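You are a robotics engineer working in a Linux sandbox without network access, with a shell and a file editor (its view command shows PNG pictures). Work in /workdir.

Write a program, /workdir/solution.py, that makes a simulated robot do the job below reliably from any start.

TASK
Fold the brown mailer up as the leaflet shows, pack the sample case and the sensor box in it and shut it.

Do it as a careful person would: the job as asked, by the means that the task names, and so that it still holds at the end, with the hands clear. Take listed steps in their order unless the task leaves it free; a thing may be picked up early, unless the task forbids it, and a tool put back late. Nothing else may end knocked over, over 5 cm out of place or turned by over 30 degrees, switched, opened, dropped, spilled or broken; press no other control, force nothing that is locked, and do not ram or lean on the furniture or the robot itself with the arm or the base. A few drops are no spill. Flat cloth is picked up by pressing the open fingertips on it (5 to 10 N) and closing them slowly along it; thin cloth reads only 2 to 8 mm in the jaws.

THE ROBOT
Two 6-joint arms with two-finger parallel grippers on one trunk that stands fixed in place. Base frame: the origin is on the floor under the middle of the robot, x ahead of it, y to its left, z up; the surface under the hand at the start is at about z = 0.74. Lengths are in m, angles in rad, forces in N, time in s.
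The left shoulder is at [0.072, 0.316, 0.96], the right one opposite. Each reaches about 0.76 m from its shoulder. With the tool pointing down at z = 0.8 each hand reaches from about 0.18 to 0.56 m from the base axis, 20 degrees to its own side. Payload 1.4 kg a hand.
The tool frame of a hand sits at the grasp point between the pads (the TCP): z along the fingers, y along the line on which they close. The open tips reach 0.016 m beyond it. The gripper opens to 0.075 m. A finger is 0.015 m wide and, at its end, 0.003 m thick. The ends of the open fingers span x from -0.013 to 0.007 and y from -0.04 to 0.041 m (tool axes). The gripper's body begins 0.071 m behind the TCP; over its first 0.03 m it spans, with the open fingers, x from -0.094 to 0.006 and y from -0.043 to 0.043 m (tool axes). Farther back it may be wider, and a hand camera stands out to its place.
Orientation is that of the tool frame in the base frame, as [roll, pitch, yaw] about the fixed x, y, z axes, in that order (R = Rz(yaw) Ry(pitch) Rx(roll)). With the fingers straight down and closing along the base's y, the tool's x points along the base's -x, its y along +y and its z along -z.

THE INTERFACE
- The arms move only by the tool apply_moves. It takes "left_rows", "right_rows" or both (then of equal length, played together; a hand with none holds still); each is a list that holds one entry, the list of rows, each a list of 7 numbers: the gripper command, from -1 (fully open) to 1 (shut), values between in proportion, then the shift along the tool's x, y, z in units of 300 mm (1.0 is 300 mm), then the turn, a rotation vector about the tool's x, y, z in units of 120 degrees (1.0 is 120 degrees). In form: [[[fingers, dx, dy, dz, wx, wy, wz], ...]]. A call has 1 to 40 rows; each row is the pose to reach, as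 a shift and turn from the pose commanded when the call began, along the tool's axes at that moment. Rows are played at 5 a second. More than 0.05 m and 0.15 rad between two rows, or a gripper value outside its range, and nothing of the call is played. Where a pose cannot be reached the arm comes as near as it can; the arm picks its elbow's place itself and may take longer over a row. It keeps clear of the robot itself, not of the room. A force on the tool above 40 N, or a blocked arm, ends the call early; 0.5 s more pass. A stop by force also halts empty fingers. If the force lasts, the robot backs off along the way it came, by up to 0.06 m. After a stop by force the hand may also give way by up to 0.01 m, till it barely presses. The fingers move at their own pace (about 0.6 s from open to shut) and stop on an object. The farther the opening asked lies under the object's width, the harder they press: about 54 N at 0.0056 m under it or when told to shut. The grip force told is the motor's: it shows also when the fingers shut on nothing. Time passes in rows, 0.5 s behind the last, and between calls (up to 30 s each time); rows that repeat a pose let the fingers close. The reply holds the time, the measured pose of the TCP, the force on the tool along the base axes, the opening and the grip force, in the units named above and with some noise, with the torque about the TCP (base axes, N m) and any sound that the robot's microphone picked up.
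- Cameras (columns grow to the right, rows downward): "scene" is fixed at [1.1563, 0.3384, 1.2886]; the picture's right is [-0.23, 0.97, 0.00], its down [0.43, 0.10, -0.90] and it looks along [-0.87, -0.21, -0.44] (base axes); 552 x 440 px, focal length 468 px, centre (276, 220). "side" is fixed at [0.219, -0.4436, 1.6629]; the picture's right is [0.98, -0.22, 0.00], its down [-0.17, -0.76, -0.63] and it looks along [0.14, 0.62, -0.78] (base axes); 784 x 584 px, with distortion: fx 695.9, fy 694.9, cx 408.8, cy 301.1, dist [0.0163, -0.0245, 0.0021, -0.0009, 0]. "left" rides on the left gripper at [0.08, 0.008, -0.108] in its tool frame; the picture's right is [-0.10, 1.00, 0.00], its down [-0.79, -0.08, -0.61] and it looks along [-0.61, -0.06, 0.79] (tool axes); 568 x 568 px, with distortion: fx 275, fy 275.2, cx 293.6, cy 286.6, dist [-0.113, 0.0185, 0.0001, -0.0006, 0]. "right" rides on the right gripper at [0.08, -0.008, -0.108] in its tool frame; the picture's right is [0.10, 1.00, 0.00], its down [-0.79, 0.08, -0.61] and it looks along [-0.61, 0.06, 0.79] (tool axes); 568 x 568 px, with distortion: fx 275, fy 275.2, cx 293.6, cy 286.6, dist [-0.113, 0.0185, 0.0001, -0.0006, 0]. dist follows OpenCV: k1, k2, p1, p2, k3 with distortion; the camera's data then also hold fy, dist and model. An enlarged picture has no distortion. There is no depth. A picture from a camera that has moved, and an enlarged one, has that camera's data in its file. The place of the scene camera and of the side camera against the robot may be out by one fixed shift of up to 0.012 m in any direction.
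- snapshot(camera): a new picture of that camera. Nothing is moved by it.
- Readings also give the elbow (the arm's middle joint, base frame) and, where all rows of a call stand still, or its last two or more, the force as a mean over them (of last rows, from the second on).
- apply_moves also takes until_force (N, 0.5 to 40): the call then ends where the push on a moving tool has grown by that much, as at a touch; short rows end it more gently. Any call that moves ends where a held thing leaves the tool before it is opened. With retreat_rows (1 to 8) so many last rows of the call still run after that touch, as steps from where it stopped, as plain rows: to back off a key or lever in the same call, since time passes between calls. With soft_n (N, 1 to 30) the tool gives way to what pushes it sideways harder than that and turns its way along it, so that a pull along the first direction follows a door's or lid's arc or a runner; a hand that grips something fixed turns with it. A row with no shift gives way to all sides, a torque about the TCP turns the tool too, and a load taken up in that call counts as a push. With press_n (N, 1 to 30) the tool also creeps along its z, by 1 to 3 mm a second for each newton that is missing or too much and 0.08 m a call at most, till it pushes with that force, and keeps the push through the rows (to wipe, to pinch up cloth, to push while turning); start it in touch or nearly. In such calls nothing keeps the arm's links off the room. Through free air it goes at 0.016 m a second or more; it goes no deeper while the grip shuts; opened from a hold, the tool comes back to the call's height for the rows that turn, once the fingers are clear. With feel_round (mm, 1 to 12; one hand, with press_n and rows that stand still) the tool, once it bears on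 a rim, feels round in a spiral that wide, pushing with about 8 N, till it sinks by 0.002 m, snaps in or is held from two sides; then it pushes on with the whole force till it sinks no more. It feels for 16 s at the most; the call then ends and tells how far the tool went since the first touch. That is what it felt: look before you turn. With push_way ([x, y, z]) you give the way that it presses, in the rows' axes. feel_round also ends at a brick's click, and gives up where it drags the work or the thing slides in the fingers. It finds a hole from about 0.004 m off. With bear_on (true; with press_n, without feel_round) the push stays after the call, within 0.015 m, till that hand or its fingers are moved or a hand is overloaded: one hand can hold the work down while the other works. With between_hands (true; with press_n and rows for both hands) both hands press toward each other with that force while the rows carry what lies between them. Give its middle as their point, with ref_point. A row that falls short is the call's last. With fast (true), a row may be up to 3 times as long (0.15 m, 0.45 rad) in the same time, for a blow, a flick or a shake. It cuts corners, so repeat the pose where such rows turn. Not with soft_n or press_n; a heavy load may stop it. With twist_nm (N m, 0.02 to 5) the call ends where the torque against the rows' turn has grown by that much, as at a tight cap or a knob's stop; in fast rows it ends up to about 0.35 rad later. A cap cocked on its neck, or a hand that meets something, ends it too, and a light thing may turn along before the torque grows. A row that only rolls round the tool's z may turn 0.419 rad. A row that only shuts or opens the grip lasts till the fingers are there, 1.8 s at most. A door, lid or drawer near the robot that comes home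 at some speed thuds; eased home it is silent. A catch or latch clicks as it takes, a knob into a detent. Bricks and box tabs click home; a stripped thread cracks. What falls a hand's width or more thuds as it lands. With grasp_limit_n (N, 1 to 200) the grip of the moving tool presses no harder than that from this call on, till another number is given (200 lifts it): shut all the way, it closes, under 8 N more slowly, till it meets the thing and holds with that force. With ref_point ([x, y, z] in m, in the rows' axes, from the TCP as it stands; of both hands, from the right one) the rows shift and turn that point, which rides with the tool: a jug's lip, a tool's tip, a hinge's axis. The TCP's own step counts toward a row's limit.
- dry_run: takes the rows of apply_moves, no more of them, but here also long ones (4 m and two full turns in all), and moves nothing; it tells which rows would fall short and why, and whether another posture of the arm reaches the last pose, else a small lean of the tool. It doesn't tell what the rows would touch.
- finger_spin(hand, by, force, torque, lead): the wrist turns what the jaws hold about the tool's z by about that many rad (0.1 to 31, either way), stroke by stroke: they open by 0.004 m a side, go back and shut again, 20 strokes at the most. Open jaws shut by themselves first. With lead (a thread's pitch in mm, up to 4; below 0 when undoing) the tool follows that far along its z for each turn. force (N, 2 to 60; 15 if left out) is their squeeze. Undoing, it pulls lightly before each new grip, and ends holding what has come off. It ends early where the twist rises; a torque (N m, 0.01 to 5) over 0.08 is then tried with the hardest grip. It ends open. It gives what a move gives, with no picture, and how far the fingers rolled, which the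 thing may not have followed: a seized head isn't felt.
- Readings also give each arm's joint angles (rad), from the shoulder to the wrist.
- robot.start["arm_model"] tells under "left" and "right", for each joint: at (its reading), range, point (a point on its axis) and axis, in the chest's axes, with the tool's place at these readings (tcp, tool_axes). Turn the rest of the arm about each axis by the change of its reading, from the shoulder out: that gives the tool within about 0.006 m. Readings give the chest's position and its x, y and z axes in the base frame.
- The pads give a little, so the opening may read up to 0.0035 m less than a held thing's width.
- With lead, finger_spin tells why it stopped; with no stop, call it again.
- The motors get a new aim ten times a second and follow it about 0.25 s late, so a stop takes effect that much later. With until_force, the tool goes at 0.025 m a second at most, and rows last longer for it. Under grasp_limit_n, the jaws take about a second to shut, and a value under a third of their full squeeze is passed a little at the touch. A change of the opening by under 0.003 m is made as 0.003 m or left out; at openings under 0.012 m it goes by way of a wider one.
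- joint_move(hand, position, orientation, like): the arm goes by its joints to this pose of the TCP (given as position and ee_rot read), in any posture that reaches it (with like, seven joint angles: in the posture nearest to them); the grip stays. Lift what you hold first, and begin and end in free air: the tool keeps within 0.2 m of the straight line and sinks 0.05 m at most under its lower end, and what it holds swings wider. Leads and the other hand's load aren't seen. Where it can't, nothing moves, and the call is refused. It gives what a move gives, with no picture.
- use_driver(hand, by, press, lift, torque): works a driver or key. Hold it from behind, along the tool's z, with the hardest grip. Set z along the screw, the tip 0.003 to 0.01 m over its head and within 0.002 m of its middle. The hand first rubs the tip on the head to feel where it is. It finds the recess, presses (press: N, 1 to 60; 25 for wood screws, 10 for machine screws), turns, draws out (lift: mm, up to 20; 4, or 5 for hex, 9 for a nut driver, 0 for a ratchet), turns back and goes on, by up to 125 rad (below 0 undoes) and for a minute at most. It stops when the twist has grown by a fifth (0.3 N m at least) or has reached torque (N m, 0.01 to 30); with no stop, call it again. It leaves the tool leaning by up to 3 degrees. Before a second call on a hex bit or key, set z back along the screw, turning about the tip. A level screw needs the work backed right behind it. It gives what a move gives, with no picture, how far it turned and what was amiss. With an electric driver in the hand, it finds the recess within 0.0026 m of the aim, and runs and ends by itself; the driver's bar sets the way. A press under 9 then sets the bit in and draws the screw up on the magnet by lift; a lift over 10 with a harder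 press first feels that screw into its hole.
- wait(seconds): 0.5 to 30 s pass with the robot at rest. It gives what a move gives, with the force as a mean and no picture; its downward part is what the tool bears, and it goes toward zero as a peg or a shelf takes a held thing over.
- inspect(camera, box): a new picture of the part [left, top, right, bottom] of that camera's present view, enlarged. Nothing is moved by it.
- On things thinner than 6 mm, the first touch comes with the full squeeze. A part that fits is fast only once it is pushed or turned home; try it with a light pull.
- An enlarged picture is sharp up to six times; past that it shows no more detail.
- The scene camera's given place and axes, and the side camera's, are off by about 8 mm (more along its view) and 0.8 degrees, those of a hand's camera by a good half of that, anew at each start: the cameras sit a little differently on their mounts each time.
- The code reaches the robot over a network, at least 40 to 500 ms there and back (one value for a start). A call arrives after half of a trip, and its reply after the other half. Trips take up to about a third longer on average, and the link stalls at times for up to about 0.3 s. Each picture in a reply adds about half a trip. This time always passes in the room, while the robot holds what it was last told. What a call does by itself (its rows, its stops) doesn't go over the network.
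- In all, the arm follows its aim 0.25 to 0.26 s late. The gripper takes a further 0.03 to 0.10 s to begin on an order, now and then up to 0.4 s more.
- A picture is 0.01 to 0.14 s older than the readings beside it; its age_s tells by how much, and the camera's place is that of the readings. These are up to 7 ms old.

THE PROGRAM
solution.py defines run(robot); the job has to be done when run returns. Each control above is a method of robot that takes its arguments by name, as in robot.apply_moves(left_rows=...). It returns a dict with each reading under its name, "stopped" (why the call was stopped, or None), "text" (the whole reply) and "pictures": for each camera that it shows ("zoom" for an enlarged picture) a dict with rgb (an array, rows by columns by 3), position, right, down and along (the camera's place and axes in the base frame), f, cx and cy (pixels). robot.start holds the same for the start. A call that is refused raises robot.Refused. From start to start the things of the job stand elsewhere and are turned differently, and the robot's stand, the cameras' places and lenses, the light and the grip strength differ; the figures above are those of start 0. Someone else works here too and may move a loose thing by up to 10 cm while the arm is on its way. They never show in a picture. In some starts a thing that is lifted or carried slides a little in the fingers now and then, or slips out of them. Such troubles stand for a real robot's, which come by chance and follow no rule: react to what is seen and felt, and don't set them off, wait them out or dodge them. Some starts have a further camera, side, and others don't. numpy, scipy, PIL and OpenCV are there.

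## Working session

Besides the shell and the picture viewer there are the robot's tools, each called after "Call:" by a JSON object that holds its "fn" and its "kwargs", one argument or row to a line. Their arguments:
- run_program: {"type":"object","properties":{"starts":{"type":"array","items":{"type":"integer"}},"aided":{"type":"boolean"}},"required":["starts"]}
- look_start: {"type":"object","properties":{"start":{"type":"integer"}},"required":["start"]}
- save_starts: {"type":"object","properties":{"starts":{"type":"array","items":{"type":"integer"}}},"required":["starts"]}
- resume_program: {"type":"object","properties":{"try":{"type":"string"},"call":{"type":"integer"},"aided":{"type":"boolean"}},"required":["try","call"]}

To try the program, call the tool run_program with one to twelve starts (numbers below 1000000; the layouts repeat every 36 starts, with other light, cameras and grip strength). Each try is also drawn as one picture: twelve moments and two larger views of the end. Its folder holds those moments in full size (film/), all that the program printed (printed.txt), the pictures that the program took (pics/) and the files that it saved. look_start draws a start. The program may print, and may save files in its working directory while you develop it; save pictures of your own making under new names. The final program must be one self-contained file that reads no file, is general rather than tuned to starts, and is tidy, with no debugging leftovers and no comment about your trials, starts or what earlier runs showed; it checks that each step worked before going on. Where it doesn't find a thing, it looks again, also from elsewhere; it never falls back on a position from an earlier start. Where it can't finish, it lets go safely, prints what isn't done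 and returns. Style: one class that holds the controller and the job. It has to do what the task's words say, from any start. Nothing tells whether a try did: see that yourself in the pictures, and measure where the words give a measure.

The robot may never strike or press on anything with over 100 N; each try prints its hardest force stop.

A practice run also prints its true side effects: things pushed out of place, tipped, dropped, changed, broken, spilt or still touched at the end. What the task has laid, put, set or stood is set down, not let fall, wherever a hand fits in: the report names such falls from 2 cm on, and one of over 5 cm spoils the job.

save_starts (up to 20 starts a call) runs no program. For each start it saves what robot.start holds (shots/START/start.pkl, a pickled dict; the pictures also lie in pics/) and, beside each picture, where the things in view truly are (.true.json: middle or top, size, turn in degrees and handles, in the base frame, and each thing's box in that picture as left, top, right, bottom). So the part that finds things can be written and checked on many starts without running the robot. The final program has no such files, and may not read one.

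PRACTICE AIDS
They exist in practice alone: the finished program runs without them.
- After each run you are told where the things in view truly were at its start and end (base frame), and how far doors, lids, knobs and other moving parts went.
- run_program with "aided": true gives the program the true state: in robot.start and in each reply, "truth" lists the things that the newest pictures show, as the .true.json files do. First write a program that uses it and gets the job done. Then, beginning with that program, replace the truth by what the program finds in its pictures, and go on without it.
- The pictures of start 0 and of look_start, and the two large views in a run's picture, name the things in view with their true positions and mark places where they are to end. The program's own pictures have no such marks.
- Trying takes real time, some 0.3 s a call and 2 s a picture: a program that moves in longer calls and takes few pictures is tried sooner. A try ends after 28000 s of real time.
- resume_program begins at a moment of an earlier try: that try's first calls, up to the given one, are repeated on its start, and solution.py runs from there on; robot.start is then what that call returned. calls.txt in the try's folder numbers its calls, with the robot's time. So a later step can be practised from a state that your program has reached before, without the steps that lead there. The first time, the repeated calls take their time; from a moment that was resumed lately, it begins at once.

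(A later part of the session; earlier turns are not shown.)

```bash
cd /workdir && wc -l src/*.py && cat src/a_base.py
```

```text
  317 src/a_base.py
  262 src/b_see.py
  386 src/c_ctl.py
  243 src/d_job.py
  248 src/e_fold.py
  174 src/e_walls.py
    3 src/z_end.py
 1633 total
"""Fold the brown mailer, pack the sample case and the sensor box in it, and shut it.

Lengths are in mm and z counts from the table top. Hinge angles, yaws and leans are in degrees.
The mailer's frame lies in the middle of its floor, x to the right and y toward the lid.
A side s is +1 for the right hand or the mailer's right half, and -1 for the left.
"""
import itertools
import re

import cv2
import numpy as np

RIGHT, LEFT = 1, -1
SIDES = (RIGHT, LEFT)
NAME = {RIGHT: 'right', LEFT: 'left'}
TABLE = 740.0
X, Y, Z = np.eye(3)


# ---------------------------------------------------------------- poses

def unit(v):
    v = np.asarray(v, float)
    return v / np.linalg.norm(v, axis=-1, keepdims=True)


def spin(vector):
    """Rotation matrix of a rotation vector (rad)."""
    return cv2.Rodrigues(np.asarray(vector, float))[0]


def about(axis, degrees):
    return spin(np.radians(degrees) * np.asarray(axis, float))


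def spin_of(R):
    """Rotation vector (rad) of a rotation matrix."""
    v = np.array([R[2, 1] - R[1, 2], R[0, 2] - R[2, 0], R[1, 0] - R[0, 1]]) / 2
    return v if np.trace(R) > 2.999999 else cv2.Rodrigues(np.ascontiguousarray(R))[0].ravel()


def pose(R=np.eye(3), p=(0, 0, 0)):
    T = np.eye(4)
    T[:3, :3], T[:3, 3] = R, p
    return T


def planar(x, y, yaw, z=0):
    return pose(about(Z, yaw), (x, y, z))


def flat(T):
    """The x, y and yaw of a pose."""
    return np.r_[T[:2, 3], np.degrees(np.arctan2(T[1, 0], T[0, 0]))]


def carried(T, points):
    return np.asarray(points, float) @ T[:3, :3].T + T[:3, 3]


def between(A, B):
    """Shift and rotation vector from pose A to pose B, in A's axes."""
    return np.r_[A[:3, :3].T @ (B[:3, 3] - A[:3, 3]), spin_of(A[:3, :3].T @ B[:3, :3])]


def stepped(T, step):
    return T @ pose(spin(step[3:]), step[:3])


def frame(z, x):
    """Tool axes with the fingers along z and the camera's side as near to x as can be."""
    z = unit(z)
    x = unit(np.asarray(x, float) - z * (z @ np.asarray(x)))
    return np.column_stack([x, np.cross(z, x), z])


def lean(camera, to_x=0, to_y=0):
    """Tool axes for fingers that point down, with the wrist leaning toward +x and +y."""
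    return frame(-np.r_[np.tan(np.radians([to_x, to_y])), 1], camera)


def polar(degrees):
    return np.array([np.cos(np.radians(degrees)), np.sin(np.radians(degrees))])


def grid(*ranges):
    return np.array(list(itertools.product(*ranges)), float)


def wrapped(degrees, period=360):
    return (degrees + period / 2) % period - period / 2


# ---------------------------------------------------------------- the arms

JOINT_LOW = np.array([-2.583, -1.536, 0.035, -1.536, 0.035, -2.059])
JOINT_HIGH = np.array([3.019, 2.059, 3.054, 1.536, 3.107, 2.059])
JOINT_ZERO = np.array([0, 0, np.pi / 2, 0, np.pi / 2, 0])
JOINT_POINTS = np.array([[0, 0, 0], [20, 0, 0], [20, 0, 264], [265, 0, 324], [339, 0, 324], [339, 0, 324]])
SHOULDER = {s: np.array([60, -300 * s, 960 - TABLE]) for s in SIDES}
STIFFNESS = np.array([80, 80, 80, 10, 10, 10.0])
FRICTION = np.radians([0.28, 1.25, 0.85, 0.7, 0.75, 0.68])
OPEN = 75.0
TIP = np.array([0, 0, 16.0])

# What the motors do not read, as mean and spread: joint offsets, sag per N m, backlash, shift and
# turn of the shoulder, link lengths, shift and turn of the camera on its mount.
FLAW_MEAN = np.r_[0, 0.015, 0, 0.02, 0, 0, 0, 0.0003, 0.0002, 0.01, 0.006, 0,
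                  np.radians([0.19, 0.08, 0.05, 0.08, 0.15, 0.12]), 5, 0, -4, 0, -0.023, 0, -2, -1, -3, 0, np.zeros(6)]
FLAW_SPREAD = np.r_[0.012, 0.015, 0.015, 0.045, 0.04, 0.05, 1e-5, 6e-4, 6e-4, 0.002, 0.002, 1e-5,
                    [7e-4] * 6, [7] * 3, [0.005] * 3, [2.5] * 4, [3.2] * 3, [0.006] * 3]


def forward(s, q):
    """Tool pose, and the point and axis of each joint, at joint angles q."""
    T, points, axes = pose(p=SHOULDER[s]), [], []
    for point, axis, angle in zip(JOINT_POINTS, (s * Z, Y, Y, Y, -s * Z, s * X), q - JOINT_ZERO):
        points.append(carried(T, point))
        axes.append(T[:3, :3] @ axis)
        R = spin(axis * angle)
        T = T @ pose(R, point - R @ point)
    return T @ pose(np.column_stack([-Z, Y, X]), [505.3, 0, 280]), np.array(points), np.array(axes)


def inverse(s, T):
    """Joint angles for a tool pose, limits unheeded; beyond its reach the arm comes out straight."""
    wrist = carried(T, [-44, 0, -166.3]) - SHOULDER[s]
    azimuth = np.arctan2(wrist[1], wrist[0])
    R = spin(-azimuth * Z) @ T[:3, :3]
    swing, pitch = np.arcsin(np.clip(R[1, 2], -1, 1)), np.arctan2(-R[2, 2], R[0, 2])
    out, up = np.hypot(*wrist[:2]) - 20 - 74 * np.cos(pitch), wrist[2] + 74 * np.sin(pitch)
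    span = np.hypot(out, up)
    upper = np.arctan2(out, up) - np.arccos(np.clip((264 ** 2 + span ** 2 - 245 ** 2 - 60 ** 2) / (528 * span), -1, 1))
    fore = np.arctan2(264 * np.cos(upper) - up, out - 264 * np.sin(upper)) + np.arctan2(60, 245)
    x = (spin(pitch * Y) @ spin(swing * Z)).T @ R[:, 0]
    return np.array([s * azimuth, upper, fore - upper + np.pi / 2, pitch - fore, np.pi / 2 - s * swing,
                     s * np.arctan2(x[1], -x[2])])


def leeway(q):
    """Distance (rad) of the joint angles from their limits, and of the elbow from straight."""
    return min((q - JOINT_LOW).min(), (JOINT_HIGH - q).min(), (q[2] - 0.4) / 2)


def torques(points, axes, at, force):
    return np.cross(axes, at - points) @ force / 1000


def actual(s, flaws, q, heading, push):
    """Where the tool truly is when the motors read q, last went along `heading` and push with a force."""
    T, points, axes = forward(s, q)
    masses = np.array([1.47, 0.98, 0.46, 0.35, 0.6])
    centres = np.array([points[1:3].mean(0), points[2:4].mean(0), points[4], points[4], carried(T, [-44, 0, -100])])
    levers = np.cross(axes[:, None], centres - points[:, None])[..., 2] * np.triu(np.ones((6, 6)))[:, 1:]
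    load = -9.81e-3 * levers @ masses - torques(points, axes, T[:3, 3], push)
    T, points, axes = forward(s, q + flaws[:6] + flaws[6:12] * load - flaws[12:18] * heading)
    T[:3, 3] += flaws[24:28] @ np.vstack([unit(np.diff(points[1:5], axis=0)), axes[1]]) - SHOULDER[s]
    return pose(spin(flaws[21:24]), SHOULDER[s] + flaws[18:21]) @ T


HAND_BALLS = np.array([*np.linspace([-44, 0, -100, 29], [-44, 0, -180, 30], 5), [-86, 0, -98, 16],
                       *[[x, y, -76, 15] for x in (-84, -58, -32, -7) for y in (-30, -10, 10, 30)],
                       *np.linspace([0, 0, -124, 6], [64, 0, -124, 6], 5), [84, 0, -122, 18]])
FINGER_BALLS = np.array([[0, 1.5, 13, 3.5], [-4, 2, 4, 5], [-1, 4, -10, 7], [-18, 4, -10, 7], [-3, 7, -28, 9],
                         [-20, 7, -28, 9], [-37, 7, -28, 9], [-6, 12, -53, 13], [-30, 12, -53, 13],
                         [-55, 12, -53, 13], [-84, 12, -60, 13]])
BEAM_BALLS = grid((50, 115), range(-360, 361, 40), [835 - TABLE], [50])
LINK_BALLS, WRIST_BALLS = 15, 20


def balls(s, q, gap):
    """The arm as balls (x, y, z, radius), from the shoulder to the fingers."""
    T, (_, shoulder, elbow, wrist, swivel, _), (_, pin, *_) = forward(s, q)
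    ahead, neck = spin(pin * np.arctan2(60, 245)) @ unit(wrist - elbow), unit(swivel - wrist)
    over, out = np.cross(ahead, pin), np.cross(neck, pin)
    arm = [*np.linspace(np.r_[shoulder, 40], np.r_[elbow, 35], 7), np.r_[elbow + 18 * pin, 40],
           np.r_[elbow - 18 * pin, 40], np.r_[elbow + 55 * over + 40 * ahead, 42],
           *np.linspace(np.r_[elbow + 60 * over + 80 * ahead, 30], np.r_[wrist - 40 * ahead, 30], 5),
           np.r_[wrist + 8 * pin, 37], np.r_[wrist - 8 * pin, 37], np.r_[wrist + 20 * neck + 50 * out, 30],
           np.r_[swivel + 55 * out, 34], np.r_[swivel + 80 * out, 34]]
    finger = FINGER_BALLS + [0, gap / 2, 0, 0]
    hand = np.vstack([HAND_BALLS, finger, finger * [1, -1, 1, 1]])
    return np.vstack([arm, np.c_[carried(T, hand[:, :3]), hand[:, 3]]])


def apart(A, B):
    return np.linalg.norm(A[:, None, :3] - B[:, :3], axis=2) - A[:, 3:] - B[:, 3]


def from_body(s, arm):
    """Room between an arm's wrist and hand and the robot's beam and its own upper arm."""
    outer = arm[LINK_BALLS:]
    d = np.c_[outer[:, 0] - 160, abs(outer[:, 1]) - 450, abs(outer[:, 2] + TABLE - 835) - 42]
    beam = np.linalg.norm(np.maximum(d, 0), axis=1) + np.minimum(d.max(1), 0) - outer[:, 3]
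    own = np.vstack([arm[:5], np.r_[SHOULDER[s] - 70 * Z, 50], np.r_[SHOULDER[s] - 30 * Z, 50]])
    return min(beam.min(), apart(own, arm[WRIST_BALLS:]).min())


def from_arm(A, B):
    """Room between two arms; the links must keep farther off than the hands."""
    room = apart(A, B)
    room[:LINK_BALLS] -= 30
    room[LINK_BALLS:, :LINK_BALLS] -= 30
    return room.min()


# ---------------------------------------------------------------- the mailer and its contents

def blank():
    """The panels as (parent, point on the hinge, direction away from it, outline), lying flat."""
    def whole(half):
        return half + [(-x, y) for x, y in half[::-1] if x]

    panels = {
        'floor': (None, (0, 0), (0, 1), whole([(108.3, -66.5), (108.3, 66.5)])),
        'front': ('floor', (0, -66.5), (0, -1), whole([(105, -66.5), (105, -130), (10, -130), (7.2, -122.5),
                                                       (0, -119.5)])),
        'back': ('floor', (0, 66.5), (0, 1), whole([(105, 66.5), (105, 131.4)])),
        'lid': ('back', (0, 131.4), (0, 1), whole([(97, 131.4), (97, 261.3)])),
        'flap': ('lid', (0, 261.3), (0, 1), whole([(92.3, 261.3), (92.3, 299), (90.5, 308), (84, 316), (72, 319.5)]))}
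    ear = [(105, 69), (163, 69.5), (167, 73.5), (167, 112), (141.5, 126), (105, 127.5)]
    inner = [(180, 63.3), (242, 60.3), (242, 47), (245, 46), (245, 24), (242, 23)]
    for s in SIDES:
        for name, parent, hinge, outline in (
                ('front ear', 'front', 105, [(x, -y) for x, y in ear]), ('back ear', 'back', 105, ear),
                ('outer', 'floor', 108.3, [(108.3, 67.3), (173.2, 67.3), (173.2, -67.3), (108.3, -67.3)]),
                ('ridge', ('outer', s), 173.2, [(173.2, 63.3), (180, 63.3), (180, -63.3), (173.2, -63.3)]),
                ('inner', ('ridge', s), 180, inner + [(x, -y) for x, y in inner[::-1]]),
                ('wing', 'lid', 97, [(97, 133), (117, 139.5), (135, 160), (152.5, 188), (152.5, 234.5), (97, 253.5)])):
            panels[name, s] = (parent, (s * hinge, 0), (s, 0), [(s * x, y) for x, y in outline])
    return panels


CARD = 3.0
PANELS = blank()
HINGES = list(PANELS)[1:]
ITEMS = {'sample case': (120, 56, 15.0), 'sensor box': (100, 45, 20.0)}
BODIES = [*PANELS, *ITEMS]
# The scene is one vector: the mailer's x, y and yaw, its hinge angles, and each item's x, y, yaw and z.
SLOT = {'mailer': slice(0, 3), **{h: 3 + i for i, h in enumerate(HINGES)},
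        **{item: slice(3 + len(HINGES) + 4 * i, 7 + len(HINGES) + 4 * i) for i, item in enumerate(ITEMS)}}
SCENE_SIZE = 3 + len(HINGES) + 4 * len(ITEMS)


def folded(name, angles):
    """Pose of a panel in the mailer's frame at the given hinge angles (flat where none is given)."""
    parent = PANELS[name][0]
    return np.eye(4) if parent is None else folded(parent, angles) @ hinged(name, angles.get(name, 0))


def side_wall(s, outer, fold):
    """Hinge angles of a side wall whose ridge and inner half are folded alike."""
    return {('outer', s): outer, ('ridge', s): fold, ('inner', s): fold}


def hinged(name, angle):
    _, (x, y), (u, v), _ = PANELS[name]
    R, pivot = about((v, -u, 0), angle), np.array([x, y, CARD / 2])
    return pose(R, pivot - R @ pivot)


def placed(scene):
    """Poses of all bodies in the base frame."""
    poses = {'floor': planar(*scene[:3])}
    for name in HINGES:
        poses[name] = poses[PANELS[name][0]] @ hinged(name, scene[SLOT[name]])
    return np.array([*poses.values(), *[planar(*scene[SLOT[item]]) for item in ITEMS]])


def solids():
    """Each body as a convex set of planes, and points along its edges (body, point, way, shift to the other face)."""
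    planes, edges = np.tile([0, 0, 1, -1e3], (len(BODIES), 14, 1)), []

    def trace(body, corners, z, across):
        for a, b in zip(corners[:-1], corners[1:]):
            n = int(round(np.linalg.norm(b - a) / 5))
            edges.extend([body, *(a + (b - a) * (k + 0.5) / n), z, *unit(b - a), 0, across] for k in range(n))

    for body, name in enumerate(BODIES):
        if name in ITEMS:
            outline, height = np.array([[1, 1], [-1, 1], [-1, -1], [1, -1]]) * ITEMS[name][:2] / 2, ITEMS[name][2]
        else:
            outline, height = np.array(PANELS[name][3], float), CARD
        hull = cv2.convexHull(outline.astype('f4'))[:, 0].astype(float)
        normals = unit((np.roll(hull, -1, 0) - hull) @ [[0, -1], [1, 0]])
        planes[body, :len(hull) + 2] = [[0, 0, -1, 0], [0, 0, 1, -height],
                                        *np.c_[normals, 0 * hull[:, 0], -(normals * hull).sum(1)]]
        for z in (0, height):
            trace(body, np.vstack([outline, outline[:1]]), z, height - 2 * z)
        if name in HINGES:
            _, point, away, _ = PANELS[name]
            trace(body, outline[abs((outline - point) @ away) < 0.1] + np.multiply(away, CARD / 2), CARD, -CARD)
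    return planes, np.array(edges)


PLANES, EDGES = solids()
OUTLINE = EDGES[(EDGES[:, 0] < len(PANELS)) & (EDGES[:, 3] == 0), 1:4][::4]
PIVOT = np.array([0, 60, 0])
RIM = np.array([(s * x, y, s * u, v) for s in SIDES for x, y, u, v in (
    (40, -130, 0, -1), (85, -130, 0, -1), (220, -61, 0, -1), (245, -35, 1, 0), (245, 35, 1, 0), (220, 61, 0, 1),
    (152.5, 210, 1, 0), (92.3, 285, 1, 0), (55, 319.5, 0, 1))])
EARS = [(name, s) for s in SIDES for name in ('back ear', 'front ear')]
# Panels that are creased while the blank lies flat: a point on the hinge, how far out the edge is,
# the radius, tilt and end of the finger's sweep, the push on the edge, and the angle that the panel springs back to.
CREASES = {(name, s): (np.array([s * x, y, 0]), *stroke) for s in SIDES for name, x, y, stroke in (
    ('back ear', 105, 92, (62, 48, 25, 135, 6.5, 66)), ('front ear', 105, -92, (62, 48, 25, 135, 6.5, 66)),
    ('outer', 108, 0, (134, 108, 40, 112, 8, 46)))}


def from_things(arm, poses):
    """Room between the balls of an arm and each body."""
    local = np.einsum('bij,bni->bnj', poses[:, :3, :3], arm[:, :3] - poses[:, None, :3, 3])
    d = local @ PLANES[..., :3].transpose(0, 2, 1) + PLANES[:, None, :, 3]
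    faces, rim = d[..., :2].max(2), d[..., 2:].max(2)
    return (np.hypot(np.maximum(faces, 0), np.maximum(rim, 0)) - arm[:, 3]).min(1)
```

```bash
cd /workdir && cat src/e_walls.py
```

```text
    # ------------------------------------------------------------ the walls

    def crank(self, wall, goal, x=None, ear_from=80, depth=38, along=35):
        """With the right hand on its ear, turn the front or back wall up to an angle, bringing the mailer to x."""
        def way(pinch):
            return [pinch(*angles) for angles in np.linspace((ear_from, self.value(wall)), (91, goal), 9)[1:]]

        def poses():
            return self.toward(x, 8) if x else [self.box] * 8

        ear, start = (wall + ' ear', RIGHT), self.value(wall)
        pinches = (self.by_ear(ear, lean_by, 1, depth, along) for lean_by in range(-40, 60, 6))
        pinch = self.choose(pinches, lambda pinch: {
            RIGHT: [pinch(ear_from, start, 56, 30), pinch(ear_from, start), *self.along(way(pinch), poses())[3::4]]}, np.inf)
        if pinch is None:
            raise RuntimeError(f'the {wall} wall is out of reach')
        self.take(RIGHT, pinch, ear_from, start, back=30)
        self.haul({RIGHT: way(pinch)}, poses(), push={RIGHT: -5 * Z}, step=8)
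        self.rep(RIGHT,'top')
        self.expect({wall: goal}, 4)
        return pinch

    def crease_wall(self, wall, goal, x):
        rest = 0.55 * goal - 5
        if self.value(wall) > rest - 7 and abs(self.value('mailer')[0] - x) < 12:
            return
        self.retire(LEFT)
        pinch = self.crank(wall, goal, x)
        self.go(RIGHT, pinch(90, 0.85 * goal), pinch(90, 0.7 * goal), step=10, hold=0)
        self.release(RIGHT, pinch(90, rest + 2), back=30)
        self.expect({wall: rest}, 4)
        self.retire(RIGHT)
        self.sight(RIGHT, {}, {wall: 0})
        if self.value(wall) < rest - 7:
            raise RuntimeError(f'the {wall} wall does not stay up')

    def raise_front(self):
        """Get a finger under the front wall, sweep it up, pinch it, and so bring the mailer to its place."""
        def arc(angle, radius, tilt, z):
            (cos, sin), (ahead, out) = polar(angle), polar(tilt)
            R = frame((-0.27, out, -ahead), X)
            return self.at((72, -66.5 - radius * cos, radius * sin + z), R, OPEN, TIP - np.sign(R[1, 1]) * OPEN / 2 * Y)

        def pinch(angle, gap=0):
            waypoint = self.pinching('front', {'front': angle}, (72, -106.5), (-0.27, 1), (1, 0), gap)
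            return self.shifted(waypoint, folded('front', {'front': angle})[:3, 2] * max(gap / 2 - 1.5, 0))

        hold = self.holder(LEFT, [arc(0, 70, 25, 6), arc(65, 42, 25, 2), pinch(93)], aside=0)
        if hold is None:
            raise RuntimeError('the front wall is out of reach')
        self.approach({LEFT: self.shifted(hold, 25 * Z), RIGHT: arc(0, 72, 10, 70)})
        self.bear_down(LEFT, hold, 25)
        self.doubt('mailer', NUDGED / 2)
        self.sight(RIGHT)
        self.go(RIGHT, arc(0, 72, 25, 25), arc(0, 70, 25, 6), step=12, hold=0)
        self.go(RIGHT, arc(0, 55, 25, 6), arc(10, 50, 25, 4), step=6, hold=0)
        self.go(RIGHT, arc(25, 42, 25, 2), arc(35, 42, 25, 2), step=6, push=(0, 3, 3), hold=0)
        self.peek(RIGHT,'swept')
        self.go(RIGHT, *[arc(angle, 42, 25, 2) for angle in (45, 55, 65)], step=6, push=(0, 5, 2.5))
        self.peek(RIGHT,'swept')
        self.go(RIGHT, *[pinch(65, gap) for gap in (60, 45, 30, 15, 0)], step=4, hold=3)
        self.peek(RIGHT,'pinch')
        self.check_pinch(RIGHT)
        self.go(RIGHT, *map(pinch, (75, 85, 93)), step=6, push=(0, 2, -6))
        self.peek(RIGHT,'up')
        self.trim[RIGHT] = self.lag(RIGHT) * Z
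        self.go(RIGHT, pinch(93), push=-3 * Z)
        self.ease_off(LEFT, 90)
        self.expect({'front': 91}, 3)
        self.expect({('front ear', s): 84 for s in SIDES})
        self.haul({RIGHT: [pinch(93)] * 2}, self.toward(self.tray_x, 2), step=8)
        self.peek(RIGHT,'hauled')
        self.settle(RIGHT, (1, 1, 0))
        self.go(RIGHT, pinch(96), push=-10 * Z, hold=3)
        self.peek(RIGHT,'hauled')

    def straddle(self, s, height=0, roll=0, gap=72):
        """The waypoint at which the slanted edges of the open fingers lie across the top of a side of the mailer."""
        R = about(X, roll) @ lean(-s * X, 30 * s)
        return self.at((107 * s, -gap / 2 - 2, 60 + height), R, gap, np.array([-28, -np.sign(R[1, 1]) * (gap / 2 + 2), -11]))

    def stand_walls(self):
        """Stand the front and back walls up; the left hand keeps them so by bearing on their ears."""
        self.raise_front()
        self.travel(LEFT, self.straddle(LEFT, 70, 14))
        self.sight(LEFT)
        self.go(LEFT, self.straddle(LEFT, 20, 14))
        self.settle(LEFT, (1, 1, 0))
        self.go(LEFT, self.straddle(LEFT, 0, 14), step=4, hold=0)
        self.press(LEFT, -12 * Z)
        self.rep(LEFT,'press')
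        self.grip(RIGHT, 50, push=NO_PUSH)
        self.go(RIGHT, self.by(RIGHT, (25, 0, 70)))
        self.doubt('front', 4)
        pinch = self.crank('back', 91, None, 75, 30, 43)
        self.go(LEFT, self.straddle(LEFT), turn=2.3, push=-24 * Z, hold=3)
        self.rep(LEFT,'both')
        self.grip(RIGHT, 24, hold=4, push=NO_PUSH)
        self.go(RIGHT, self.by(RIGHT, (0, -5, 50)), self.at((125, -10, 150), lean(TOWARD_ROBOT, 10, -20), 24), step=15)
        self.expect({'front': 89, 'back': 89}, 3)
        self.expect({ear: 84 for ear in EARS})
        self.sight(RIGHT)
        if min(self.value('front'), self.value('back')) < 83:
            raise RuntimeError('the walls do not stand')

    def roll_side(self, s):
        """Turn a side wall up, roll its inner half over the ears, and squeeze it until its tabs click home."""
        def finger(x, z, tilt, gap):
            R = frame((-s * polar(tilt)[1], 0.36, -polar(tilt)[0]), TOWARD_ROBOT)
            return self.at((s * x, -12, z), R, gap, TIP - np.sign(s * R[0, 1]) * gap / 2 * Y)

        def on_wall(outer, fold, tilt, gap, off=1):
            x, _, z = carried(folded(('inner', s), side_wall(s, outer, fold)), (222 * s, 0, -off))
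            return finger(s * x, z, tilt, gap)

        self.travel(s, finger(215, 170, 20, 45))
        self.doubt('mailer', NUDGED / 2)
        self.sight(s)
        self.go(s, finger(225, 90, 42, 45), step=30, hold=0)
        self.go(s, on_wall(self.value(('outer', s)), 7, 42, 45, 8), step=15, hold=0)
        self.go(s, on_wall(65, 10, 32, 45), on_wall(80, 14, 24, 45), on_wall(91, 20, 18, 45), step=8)
        self.rep(s,'upright')
        self.go(s, *[on_wall(91, fold, 15, 48) for fold in (28, 36, 45)], step=8, push=-s * X - 2 * Z)
        self.rep(s,'level')
        self.go(s, finger(66, 52, 10, 46), finger(68, 34, 5, 44), step=6, push=-3 * Z)
        self.rep(s,'down')
        self.go(s, *[finger(112 - gap, 34, 0, gap) for gap in (38, 32, 26, 20, 16)], step=3, push=-Z)
        self.rep(s,'near')
        self.heard = ''
        self.go(s, finger(99, 27, 0, 14), step=4, hold=2)
        self.go(s, finger(105, 27, 0, 0), hold=6)
        self.rep(s,'shut')
        self.grip(s, 0, hold=6, grasp_limit_n=5)
        self.press(s, -14 * Z, hold=6)
        self.rep(s,'pushed')
        self.go(s, finger(98, 24, 0, 17), hold=3, push=NO_PUSH, grasp_limit_n=200)
        self.go(s, finger(86, 24, 0, 30), hold=2)
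        self.go(s, finger(86, 120, 0, 30))
        self.expect(side_wall(s, 90, 90), 3)
        self.expect({(ear, s): 90 for ear in ('front ear', 'back ear')}, 1)
        self.sight(s, {}, side_wall(s, 55, 50))

    def seat(self, s):
        """Bear down on a rolled side wall, which presses its tabs home and holds the mailer."""
        self.travel(s, self.straddle(s, 60, gap=64), self.straddle(s, 20, gap=64))
        self.go(s, self.straddle(s, 6, gap=64), step=5, hold=0)
        self.press(s, -22 * Z, hold=4)
        self.rep(s,'seat')

    def unseat(self, s):
        self.press(s, NO_PUSH)
        self.go(s, self.by(s, (0, -10, 50)), self.by(s, (40 * s, -20, 100)))

    def crease_sides(self):
        for s in SIDES:
            self.crease(('outer', s))
        for s in SIDES:
            self.ease_off(s)

    def crease_walls(self):
        self.crease_wall('back', 63, self.wall_x)
        self.crease_wall('front', 42, self.wall_x)

    def roll_right(self):
        self.roll_side(RIGHT)

    def roll_left(self):
        self.seat(RIGHT)
        self.unseat(LEFT)
        self.roll_side(LEFT)
        self.seat(LEFT)
        for s in SIDES:
            self.unseat(s)
```

```bash
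cd /workdir && cat src/c_ctl.py
```

```text
# ---------------------------------------------------------------- the robot at work

FLAWS = {RIGHT: slice(0, 34), LEFT: slice(34, 68)}
SCENE = slice(68, 68 + SCENE_SIZE)
TOWARD_ROBOT = -Y
NO_PUSH = np.zeros(3)
NUDGED, SHOVED = np.array([4, 4, 1.5]), np.array([20, 20, 5])


class Packer:
    """Drives the two arms, tracks the mailer through the hand cameras and does the job."""

    def __init__(self, robot):
        self.robot, self.reply = robot, robot.start
        self.state = np.r_[FLAW_MEAN, FLAW_MEAN, np.zeros(SCENE_SIZE)]
        self.cov = np.diag(np.r_[FLAW_SPREAD, FLAW_SPREAD, np.full(SCENE_SIZE, 0.01)] ** 2)
        self.sent = {s: self.read_pose(s) for s in SIDES}
        self.mount = {s: np.linalg.inv(self.sent[s]) @ mounted(self.reply['pictures'][NAME[s]]) for s in SIDES}
        self.joints = {s: self.read_joints(s) for s in SIDES}
        self.gap = {s: self.read_gap(s) for s in SIDES}
        self.heading = {s: np.zeros(6) for s in SIDES}
        self.push = {s: NO_PUSH for s in SIDES}
        self.trim = {s: np.zeros(3) for s in SIDES}
        self.adrift, self.grey, self.heard = set(), {}, ''
        for item in ITEMS:
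            self.forget(item)

    # ------------------------------------------------------------ readings and what is believed

    def read_pose(self, s):
        roll, pitch, yaw = self.reply[NAME[s] + '_ee_rot']
        return pose(spin(yaw * Z) @ spin(pitch * Y) @ spin(roll * X),
                    1000 * np.array(self.reply[NAME[s] + '_position']) - TABLE * Z)

    def read_joints(self, s):
        return np.delete(self.reply[NAME[s] + '_joint angles'], 2)

    def read_gap(self, s):
        return 1000 * self.reply[NAME[s] + '_finger_gap']

    def stance(self, s):
        """An arm's joint readings, the way that they last went, and the hand's push."""
        q = self.read_joints(s)
        return q, np.tanh((inverse(s, self.sent[s]) - q) / 0.004), self.push[s]

    def tool(self, s):
        """Where the tool is."""
        return actual(s, self.state[FLAWS[s]], *self.stance(s))

    def aim(self, s):
        """Where the tool is meant to be."""
        return pose(p=-self.trim[s]) @ actual(s, self.state[FLAWS[s]], self.joints[s], self.heading[s], self.push[s])

    def fingertip(self, s):
        """Where the point between the fingertips is, in the mailer's frame."""
        return carried(np.linalg.inv(self.box) @ self.tool(s), TIP)

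    def lag(self, s):
        """How far the fingertips are from where they are meant to be, in the mailer's axes."""
        return self.fingertip(s) - carried(np.linalg.inv(self.box) @ self.aim(s), TIP)

    def camera(self, picture, flaws=None):
        """Where the camera was when it took a picture."""
        s = picture['hand']
        flaws = self.state[FLAWS[s]] if flaws is None else flaws
        return actual(s, flaws, *picture['stance']) @ stepped(self.mount[s], flaws[28:])

    @property
    def scene(self):
        return self.state[SCENE]

    @property
    def box(self):
        return planar(*self.scene[:3])

    def value(self, name):
        return self.scene[SLOT[name]].copy()

    def believe(self, name, value, spread):
        """Start afresh on a hinge angle or a thing's place."""
        index = np.atleast_1d(np.arange(len(self.state))[SCENE][SLOT[name]])
        self.cov[index] = self.cov[:, index] = 0
        self.state[index], self.cov[index, index] = value, np.square(spread)

    def doubt(self, name, spread):
        index = np.arange(len(self.state))[SCENE][SLOT[name]]
        self.cov[index, index] += np.square(spread)

    def expect(self, angles, spread=7):
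        for name, angle in angles.items():
            self.believe(name, angle, spread)

    def forget(self, item):
        self.believe(item, (-2000, 0, 0, -2000), 0.01)

    # ------------------------------------------------------------ moving

    def posture(self, s, T, heading=np.zeros(6), push=NO_PUSH):
        """The joint readings at which the tool truly has pose T."""
        asked = T
        for _ in range(2):
            q = inverse(s, asked)
            asked = forward(s, q)[0] @ np.linalg.inv(actual(s, self.state[FLAWS[s]], q, heading, push)) @ T
        return inverse(s, asked)

    def strained(self, s, waypoint, push):
        """The waypoint at which the motors must aim for the hand to push with a force at the given one."""
        q = self.posture(s, waypoint[0])
        T, points, axes = forward(s, q)
        q = q + torques(points, axes, T[:3, 3], push) / STIFFNESS
        return actual(s, self.state[FLAWS[s]], q, np.zeros(6), NO_PUSH), waypoint[1]

    def room(self, s, q, gap):
        """Least room between an arm at joint angles q and the robot or the table."""
        arm = balls(s, q, gap)
        return min(from_body(s, arm), from_arm(arm, balls(-s, self.joints[-s], self.gap[-s])))

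    def reachable(self, s, T, gap, slack=0.04):
        q = self.posture(s, T)
        return leeway(q) > slack and self.room(s, q, gap) > 14

    def spare(self, ways):
        """Least room that the hands have at their waypoints: to the joints' limits, the robot and each other."""
        arms, least = {s: [] for s in SIDES}, np.inf
        for s, way in ways.items():
            for T, gap in way:
                q = self.posture(s, T)
                arms[s].append(balls(s, q, gap))
                least = min(least, 300 * leeway(q), from_body(s, arms[s][-1]))
                if least < 0:
                    return least
        return min([least, *itertools.starmap(from_arm, itertools.product(*arms.values()))])

    def choose(self, variants, ways, enough=24):
        """The first variant whose waypoints have room enough, else the roomiest, else None."""
        best, most = None, 6
        for variant in variants:
            spare = self.spare(ways(variant))
            if spare > most:
                best, most = variant, spare
            if most > enough:
                break
        self.note('choose',most) if most<15 and best is not None and self.tell else 0
        return best

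    def headroom(self, s, q, gap):
        """Least room between an arm and anything known."""
        arm = balls(s, q, gap)
        arm[:, :3] = carried(actual(s, self.state[FLAWS[s]], q, np.zeros(6), NO_PUSH) @ np.linalg.inv(forward(s, q)[0]),
                             arm[:, :3])
        return min(self.room(s, q, gap), (arm[:, 2] - arm[:, 3]).min(), from_things(arm, placed(self.scene)).min())

    def move(self, ways, push=None, step=20, turn=5, hold=1, **options):
        """Lead the hands through their waypoints (tool pose, gap), `step` mm and `turn` degrees a row at most.

        The joints are soft, so each row is sent ahead of its pose by the joints' friction and by
        what makes the hand push with the force (N, in the mailer's axes) given for it.
        """
        count, here = max(map(len, ways.values())), {s: self.aim(s) for s in ways}
        paths = {s: [] for s in ways}
        for k in range(count):
            goals = {s: way[min(k, len(way) - 1)] for s, way in ways.items()}
            legs = {s: between(here[s], goals[s][0]) for s in ways}
            n = int(max(max(np.linalg.norm(d[:3]) / step, np.degrees(np.linalg.norm(d[3:])) / turn)
                        for d in legs.values())) + 1
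            for s, (T, gap) in goals.items():
                paths[s] += [(stepped(here[s], legs[s] * j / n), gap) for j in range(1, n + 1)]
                here[s] = T
        rows = {s: [] for s in ways}
        for s, path in paths.items():
            before = self.push[s]
            after = self.box[:3, :3] @ push[s] if push and push.get(s) is not None else before
            for k, (T, gap) in enumerate(path + path[-1:] * hold):
                self.push[s] = before + (after - before) * min(1, (k + 1) / min(3, len(path) + hold))
                q = self.posture(s, pose(p=self.trim[s]) @ T, self.heading[s], self.push[s])
                q = np.clip(q, JOINT_LOW + 0.01, JOINT_HIGH - 0.01)
                self.heading[s] = np.clip(self.heading[s] + (q - self.joints[s]) / 0.004, -1, 1)
                self.joints[s] = q
                nominal, points, axes = forward(s, q)
                q = q + self.heading[s] * FRICTION + torques(points, axes, nominal[:3, 3], self.push[s]) / STIFFNESS
                rows[s].append((forward(s, np.clip(q, JOINT_LOW + 0.008, JOINT_HIGH - 0.008))[0], gap))
        self.play(rows, options)

    def play(self, rows, options):
        """Send poses as rows, split as the robot asks, and go on where a call ends because the fingers came off."""
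        rows = {s: list(way) for s, way in rows.items()}
        while rows[min(rows)]:
            here, batch, done = dict(self.sent), {s: [] for s in rows}, []
            for k in range(len(rows[min(rows)])):
                legs = {s: between(here[s], way[k][0]) for s, way in rows.items()}
                n = int(max(max(np.linalg.norm(d[:3]) / 48, np.linalg.norm(d[3:]) / 0.145) for d in legs.values())) + 1
                if len(done) + n > 40:
                    break
                done += [k] * (n - 1) + [k + 1]
                for s, way in rows.items():
                    for j in range(1, n + 1):
                        d = between(self.sent[s], stepped(here[s], legs[s] * j / n))
                        batch[s].append(np.r_[1 - 2 * way[k][1] / OPEN, d[:3] / 300, d[3:] / np.radians(120)].tolist())
                    here[s] = way[k][0]
            self.reply = self.robot.apply_moves(**{NAME[s] + '_rows': [batch[s]] for s in rows}, **options)
            text, stopped = self.reply['text'], self.reply['stopped']
            self.heard += ''.join(re.findall('heard:.*', text))
            row = re.search(r'stopped in row (\d+)', text)
            played = max(1, done[min(int(row[1]), len(done)) - 1]) if stopped and row else done[-1]
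            for s, way in rows.items():
                self.sent[s], self.gap[s] = self.read_pose(s) if stopped else here[s], way[played - 1][1]
                del way[:min(played, len(way) - 1) if stopped else played]
                if f'{NAME[s]} hand out of reach' in text:
                    self.adrift.add(s)
            if stopped and 'left the tool' not in text:
                for s in rows:
                    self.joints[s], self.push[s] = self.read_joints(s), NO_PUSH
                self.adrift.update(rows)
                raise RuntimeError('a hand met something: ' + str(stopped))

    def go(self, s, *way, push=None, **options):
        self.move({s: way}, {s: push}, **options)

    def at(self, point, R, gap, tip=TIP):
        """The waypoint that has the tool's point `tip` at a point of the mailer's frame, with the tool's axes R."""
        return self.box @ pose(R, np.asarray(point, float) - R @ tip), gap

    def pinching(self, panel, angles, point, way, camera, gap=0, back=0):
        """The waypoint with the fingertips either side of a point of a panel, the fingers along `way` in its plane."""
        T = folded(panel, angles)
        R = T[:3, :3] @ frame((*way, 0), (*camera, 0))
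        return self.at(carried(T, (*point, CARD / 2)) - back * R[:, 2], R, gap)

    def shifted(self, waypoint, shift, back=0):
        """A waypoint shifted in the mailer's axes, and drawn back along the fingers."""
        return pose(p=self.box[:3, :3] @ shift) @ waypoint[0] @ pose(p=-back * Z), waypoint[1]

    def by(self, s, shift=(0, 0, 0), gap=None, back=0):
        return self.shifted((self.aim(s), self.gap[s] if gap is None else gap), shift, back)

    def settle(self, s, axes=(1, 1, 1)):
        """Make up for what friction has left of the way to the present waypoint."""
        for _ in range(3):
            lag, waypoint = self.lag(s) * axes, self.by(s)
            if np.linalg.norm(lag) > 1.3:
                self.trim[s] = np.clip(self.trim[s] - self.box[:3, :3] @ lag, -8, 8)
                self.go(s, waypoint, hold=2)

    def press(self, s, push, hold=3):
        self.go(s, self.by(s), push=push, hold=hold)

    def grip(self, s, gap, hold=3, push=None, **options):
        self.go(s, self.by(s, gap=gap), push=push, hold=hold, **options)

    def route(self, s, goal, gap):
        """Joint angles along the roomiest short way to a posture, and the room that it lacks."""
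        start, wide = self.joints[s], max(gap, self.gap[s])
        wanted = min(18, self.headroom(s, start, wide) - 2, self.headroom(s, goal, wide) - 2)
        rest = self.posture(s, self.rest(s)[0])

        def raised(q, height):
            return np.clip(inverse(s, pose(p=height * Z) @ forward(s, q)[0]), JOINT_LOW + 0.03, JOINT_HIGH - 0.03)

        tried = []
        for vias in ([], [raised(start, 50)], [raised(goal, 50)], [raised(start, 60), raised(goal, 60)],
                     [raised(start, 130), raised(goal, 130)], [rest], [raised(start, 70), rest, raised(goal, 70)]):
            stops = [start, *vias, goal]
            path = [q for a, b in zip(stops[:-1], stops[1:])
                    for q in np.linspace(a, b, int(abs((b - a) * [15, 15, 15, 11, 11, 9]).max()) + 2)[1:]]
            tried.append((path, max(0, wanted - min(self.headroom(s, q, wide) for q in path))))
            if not tried[-1][1]:
                break
        return min(tried, key=lambda entry: entry[1])

    def travel(self, s, waypoint, *then, step=45, **options):
        """Go through free air to a waypoint, and straight on through any further ones."""
        (T, gap), self.trim[s] = waypoint, np.zeros(3)
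        path, _ = self.route(s, np.clip(self.posture(s, T), JOINT_LOW + 0.01, JOINT_HIGH - 0.01), gap)
        way = [(actual(s, self.state[FLAWS[s]], q, np.zeros(6), NO_PUSH), gap) for q in path[:-1]]
        self.go(s, *way, waypoint, *then, push=NO_PUSH, step=step, turn=8, **options)

    def approach(self, goals):
        """Take both hands through free air to their waypoints, one after the other."""
        def room(s):
            return self.room(s, self.posture(s, goals[s][0]), goals[s][1])

        first = max(SIDES, key=room)
        if room(first) < 20:
            self.retire(-first)
        for s in (first, -first):
            self.travel(s, goals[s])

    def viewpoint(self, s, eye, target, roll=0, gap=OPEN):
        """The waypoint at which the hand's camera is at `eye` and has `target` in the free part of its picture."""
        sight = np.subtract(target, eye)
        R = frame(sight, about(Z, roll) @ ((SHOULDER[s] - eye) * [1, 1, 0])) @ about(Y, 12)
        return pose(R, eye - R @ self.mount[s][:3, 3]), gap

    def rest(self, s, gap=OPEN):
        return self.viewpoint(s, np.array([290, -330 * s, 330]), (390, -190 * s, 0), gap=gap)

    def retire(self, s):
        """Take a hand out of the way; if the robot has lost track of its aim, set that anew."""
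        self.travel(s, self.rest(s, self.gap[s]))
        if s in self.adrift:
            R, p = self.sent[s][:3, :3], self.sent[s][:3, 3]
            angles = [np.arctan2(R[2, 1], R[2, 2]), -np.arcsin(R[2, 0]), np.arctan2(R[1, 0], R[0, 0])]
            self.reply = self.robot.joint_move(hand=NAME[s], position=((p + TABLE * Z) / 1000).tolist(),
                                               orientation=[float(a) for a in angles])
            self.adrift.remove(s)

    # ------------------------------------------------------------ looking

    def shoot(self, s):
        """A picture from a hand's camera, with the arms masked out."""
        picture = dict(self.robot.snapshot(camera=NAME[s])['pictures'][NAME[s]], hand=s, stance=self.stance(s))
        if s not in self.grey:
            light = picture['rgb'][::3, ::3].reshape(-1, 3) + 40.0
            self.grey[s] = np.median(np.log(light[:, :2] / light[:, 1:]), 0).astype('f4')
        arms = []
        for t in SIDES:
            arms.append(balls(t, self.read_joints(t), self.read_gap(t)))
            arms[-1][:, :3] = carried(self.tool(t) @ np.linalg.inv(self.read_pose(t)), arms[-1][:, :3])
        develop(picture, self.camera(picture), np.vstack([*arms, BEAM_BALLS]), self.grey[s])
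        colours(picture, self.camera(picture))
        return picture

    def views(self, pictures):
        return [(picture, self.camera(picture)) for picture in pictures]

    def sensitivity(self, s, measure):
        """How a measure, given as a function of one arm's flaws, changes with the whole state."""
        flaws, slope = self.state[FLAWS[s]], np.zeros((len(measure(self.state[FLAWS[s]])), len(self.state)))
        slope[:, FLAWS[s]] = np.transpose([(measure(flaws + d) - measure(flaws - d)) / (2 * d.sum())
                                           for d in np.diag(FLAW_SPREAD / 10)])
        return slope

    def look(self, s, *guesses, picture=None):
        """Fit the scene to a new picture, starting from each guess at some angles, and take up what it tells.

        Gives for each body the share of its edges found, or None where too little of it was in view.
        """
        picture = picture or self.shoot(s)
        camera = self.camera(picture)
        for name in HINGES:
            self.doubt(name, 4 if 10 < self.value(name) < 82 else 0)
        slope = np.vstack([self.sensitivity(s, lambda flaws: between(camera, self.camera(picture, flaws))),
                           np.eye(len(self.state))[SCENE]])
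        wobble = np.r_[[0.8] * 3, [0.004] * 3, np.zeros(SCENE_SIZE)] * (1 + np.linalg.norm(picture['stance'][2]) / 8)
        doubt, fits = slope @ self.cov @ slope.T + np.diag(wobble ** 2), []
        for guess, moved in itertools.product(guesses or [{}], (False, True)):
            scene, wider = self.scene.copy(), doubt.copy()
            wider[6:9, 6:9] += moved * np.diag(np.square(SHOVED))
            for name, value in guess.items():
                scene[SLOT[name]] = value
            score, *result = fit(picture, camera, scene, wider)
            fits.append((score - moved * (4 + 0.1 * abs(score)), moved, scene, wider, *result))
        _, moved, scene, doubt, change, left, shown, quality = max(fits, key=lambda entry: entry[0])
        found = shown @ quality / max(shown.sum(), 1)
        if found > 0.45:
            self.doubt('mailer', moved * SHOVED)
            gain = self.cov @ np.linalg.solve(doubt, slope).T
            self.state[SCENE] = scene
            self.state += gain @ change
            self.cov -= gain @ (doubt - left) @ gain.T
            self.cov = (self.cov + self.cov.T) / 2
        seen = {name: share if amount > 6 and found > 0.45 else None for name, amount, share in zip(BODIES, shown, quality)}
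        seen['mailer'] = shown[:len(PANELS)] @ quality[:len(PANELS)] / max(shown[:len(PANELS)].sum(), 40)
        return seen

    def find_fingertips(self, s, picture):
        """Learn how the camera sits on the hand from where the open fingertips show."""
        found = 0
        for finger in SIDES:
            tip = np.array([[6, finger * (self.read_gap(s) / 2 + 1.2), 15.7]])

            def pixel(flaws):
                return pixels(picture, stepped(self.mount[s], flaws[28:]), tip)[0]

            expected = pixel(self.state[FLAWS[s]])
            seen = apex(picture, expected)
            if seen is not None:
                slope = self.sensitivity(s, pixel)
                spread = slope @ self.cov @ slope.T + 0.7 ** 2 * np.eye(2)
                if (seen - expected) @ np.linalg.solve(spread, seen - expected) < 25:
                    gain = self.cov @ np.linalg.solve(spread, slope).T
                    self.state += gain @ (seen - expected)
                    self.cov -= gain @ spread @ gain.T
                    found += 1
        return found
```

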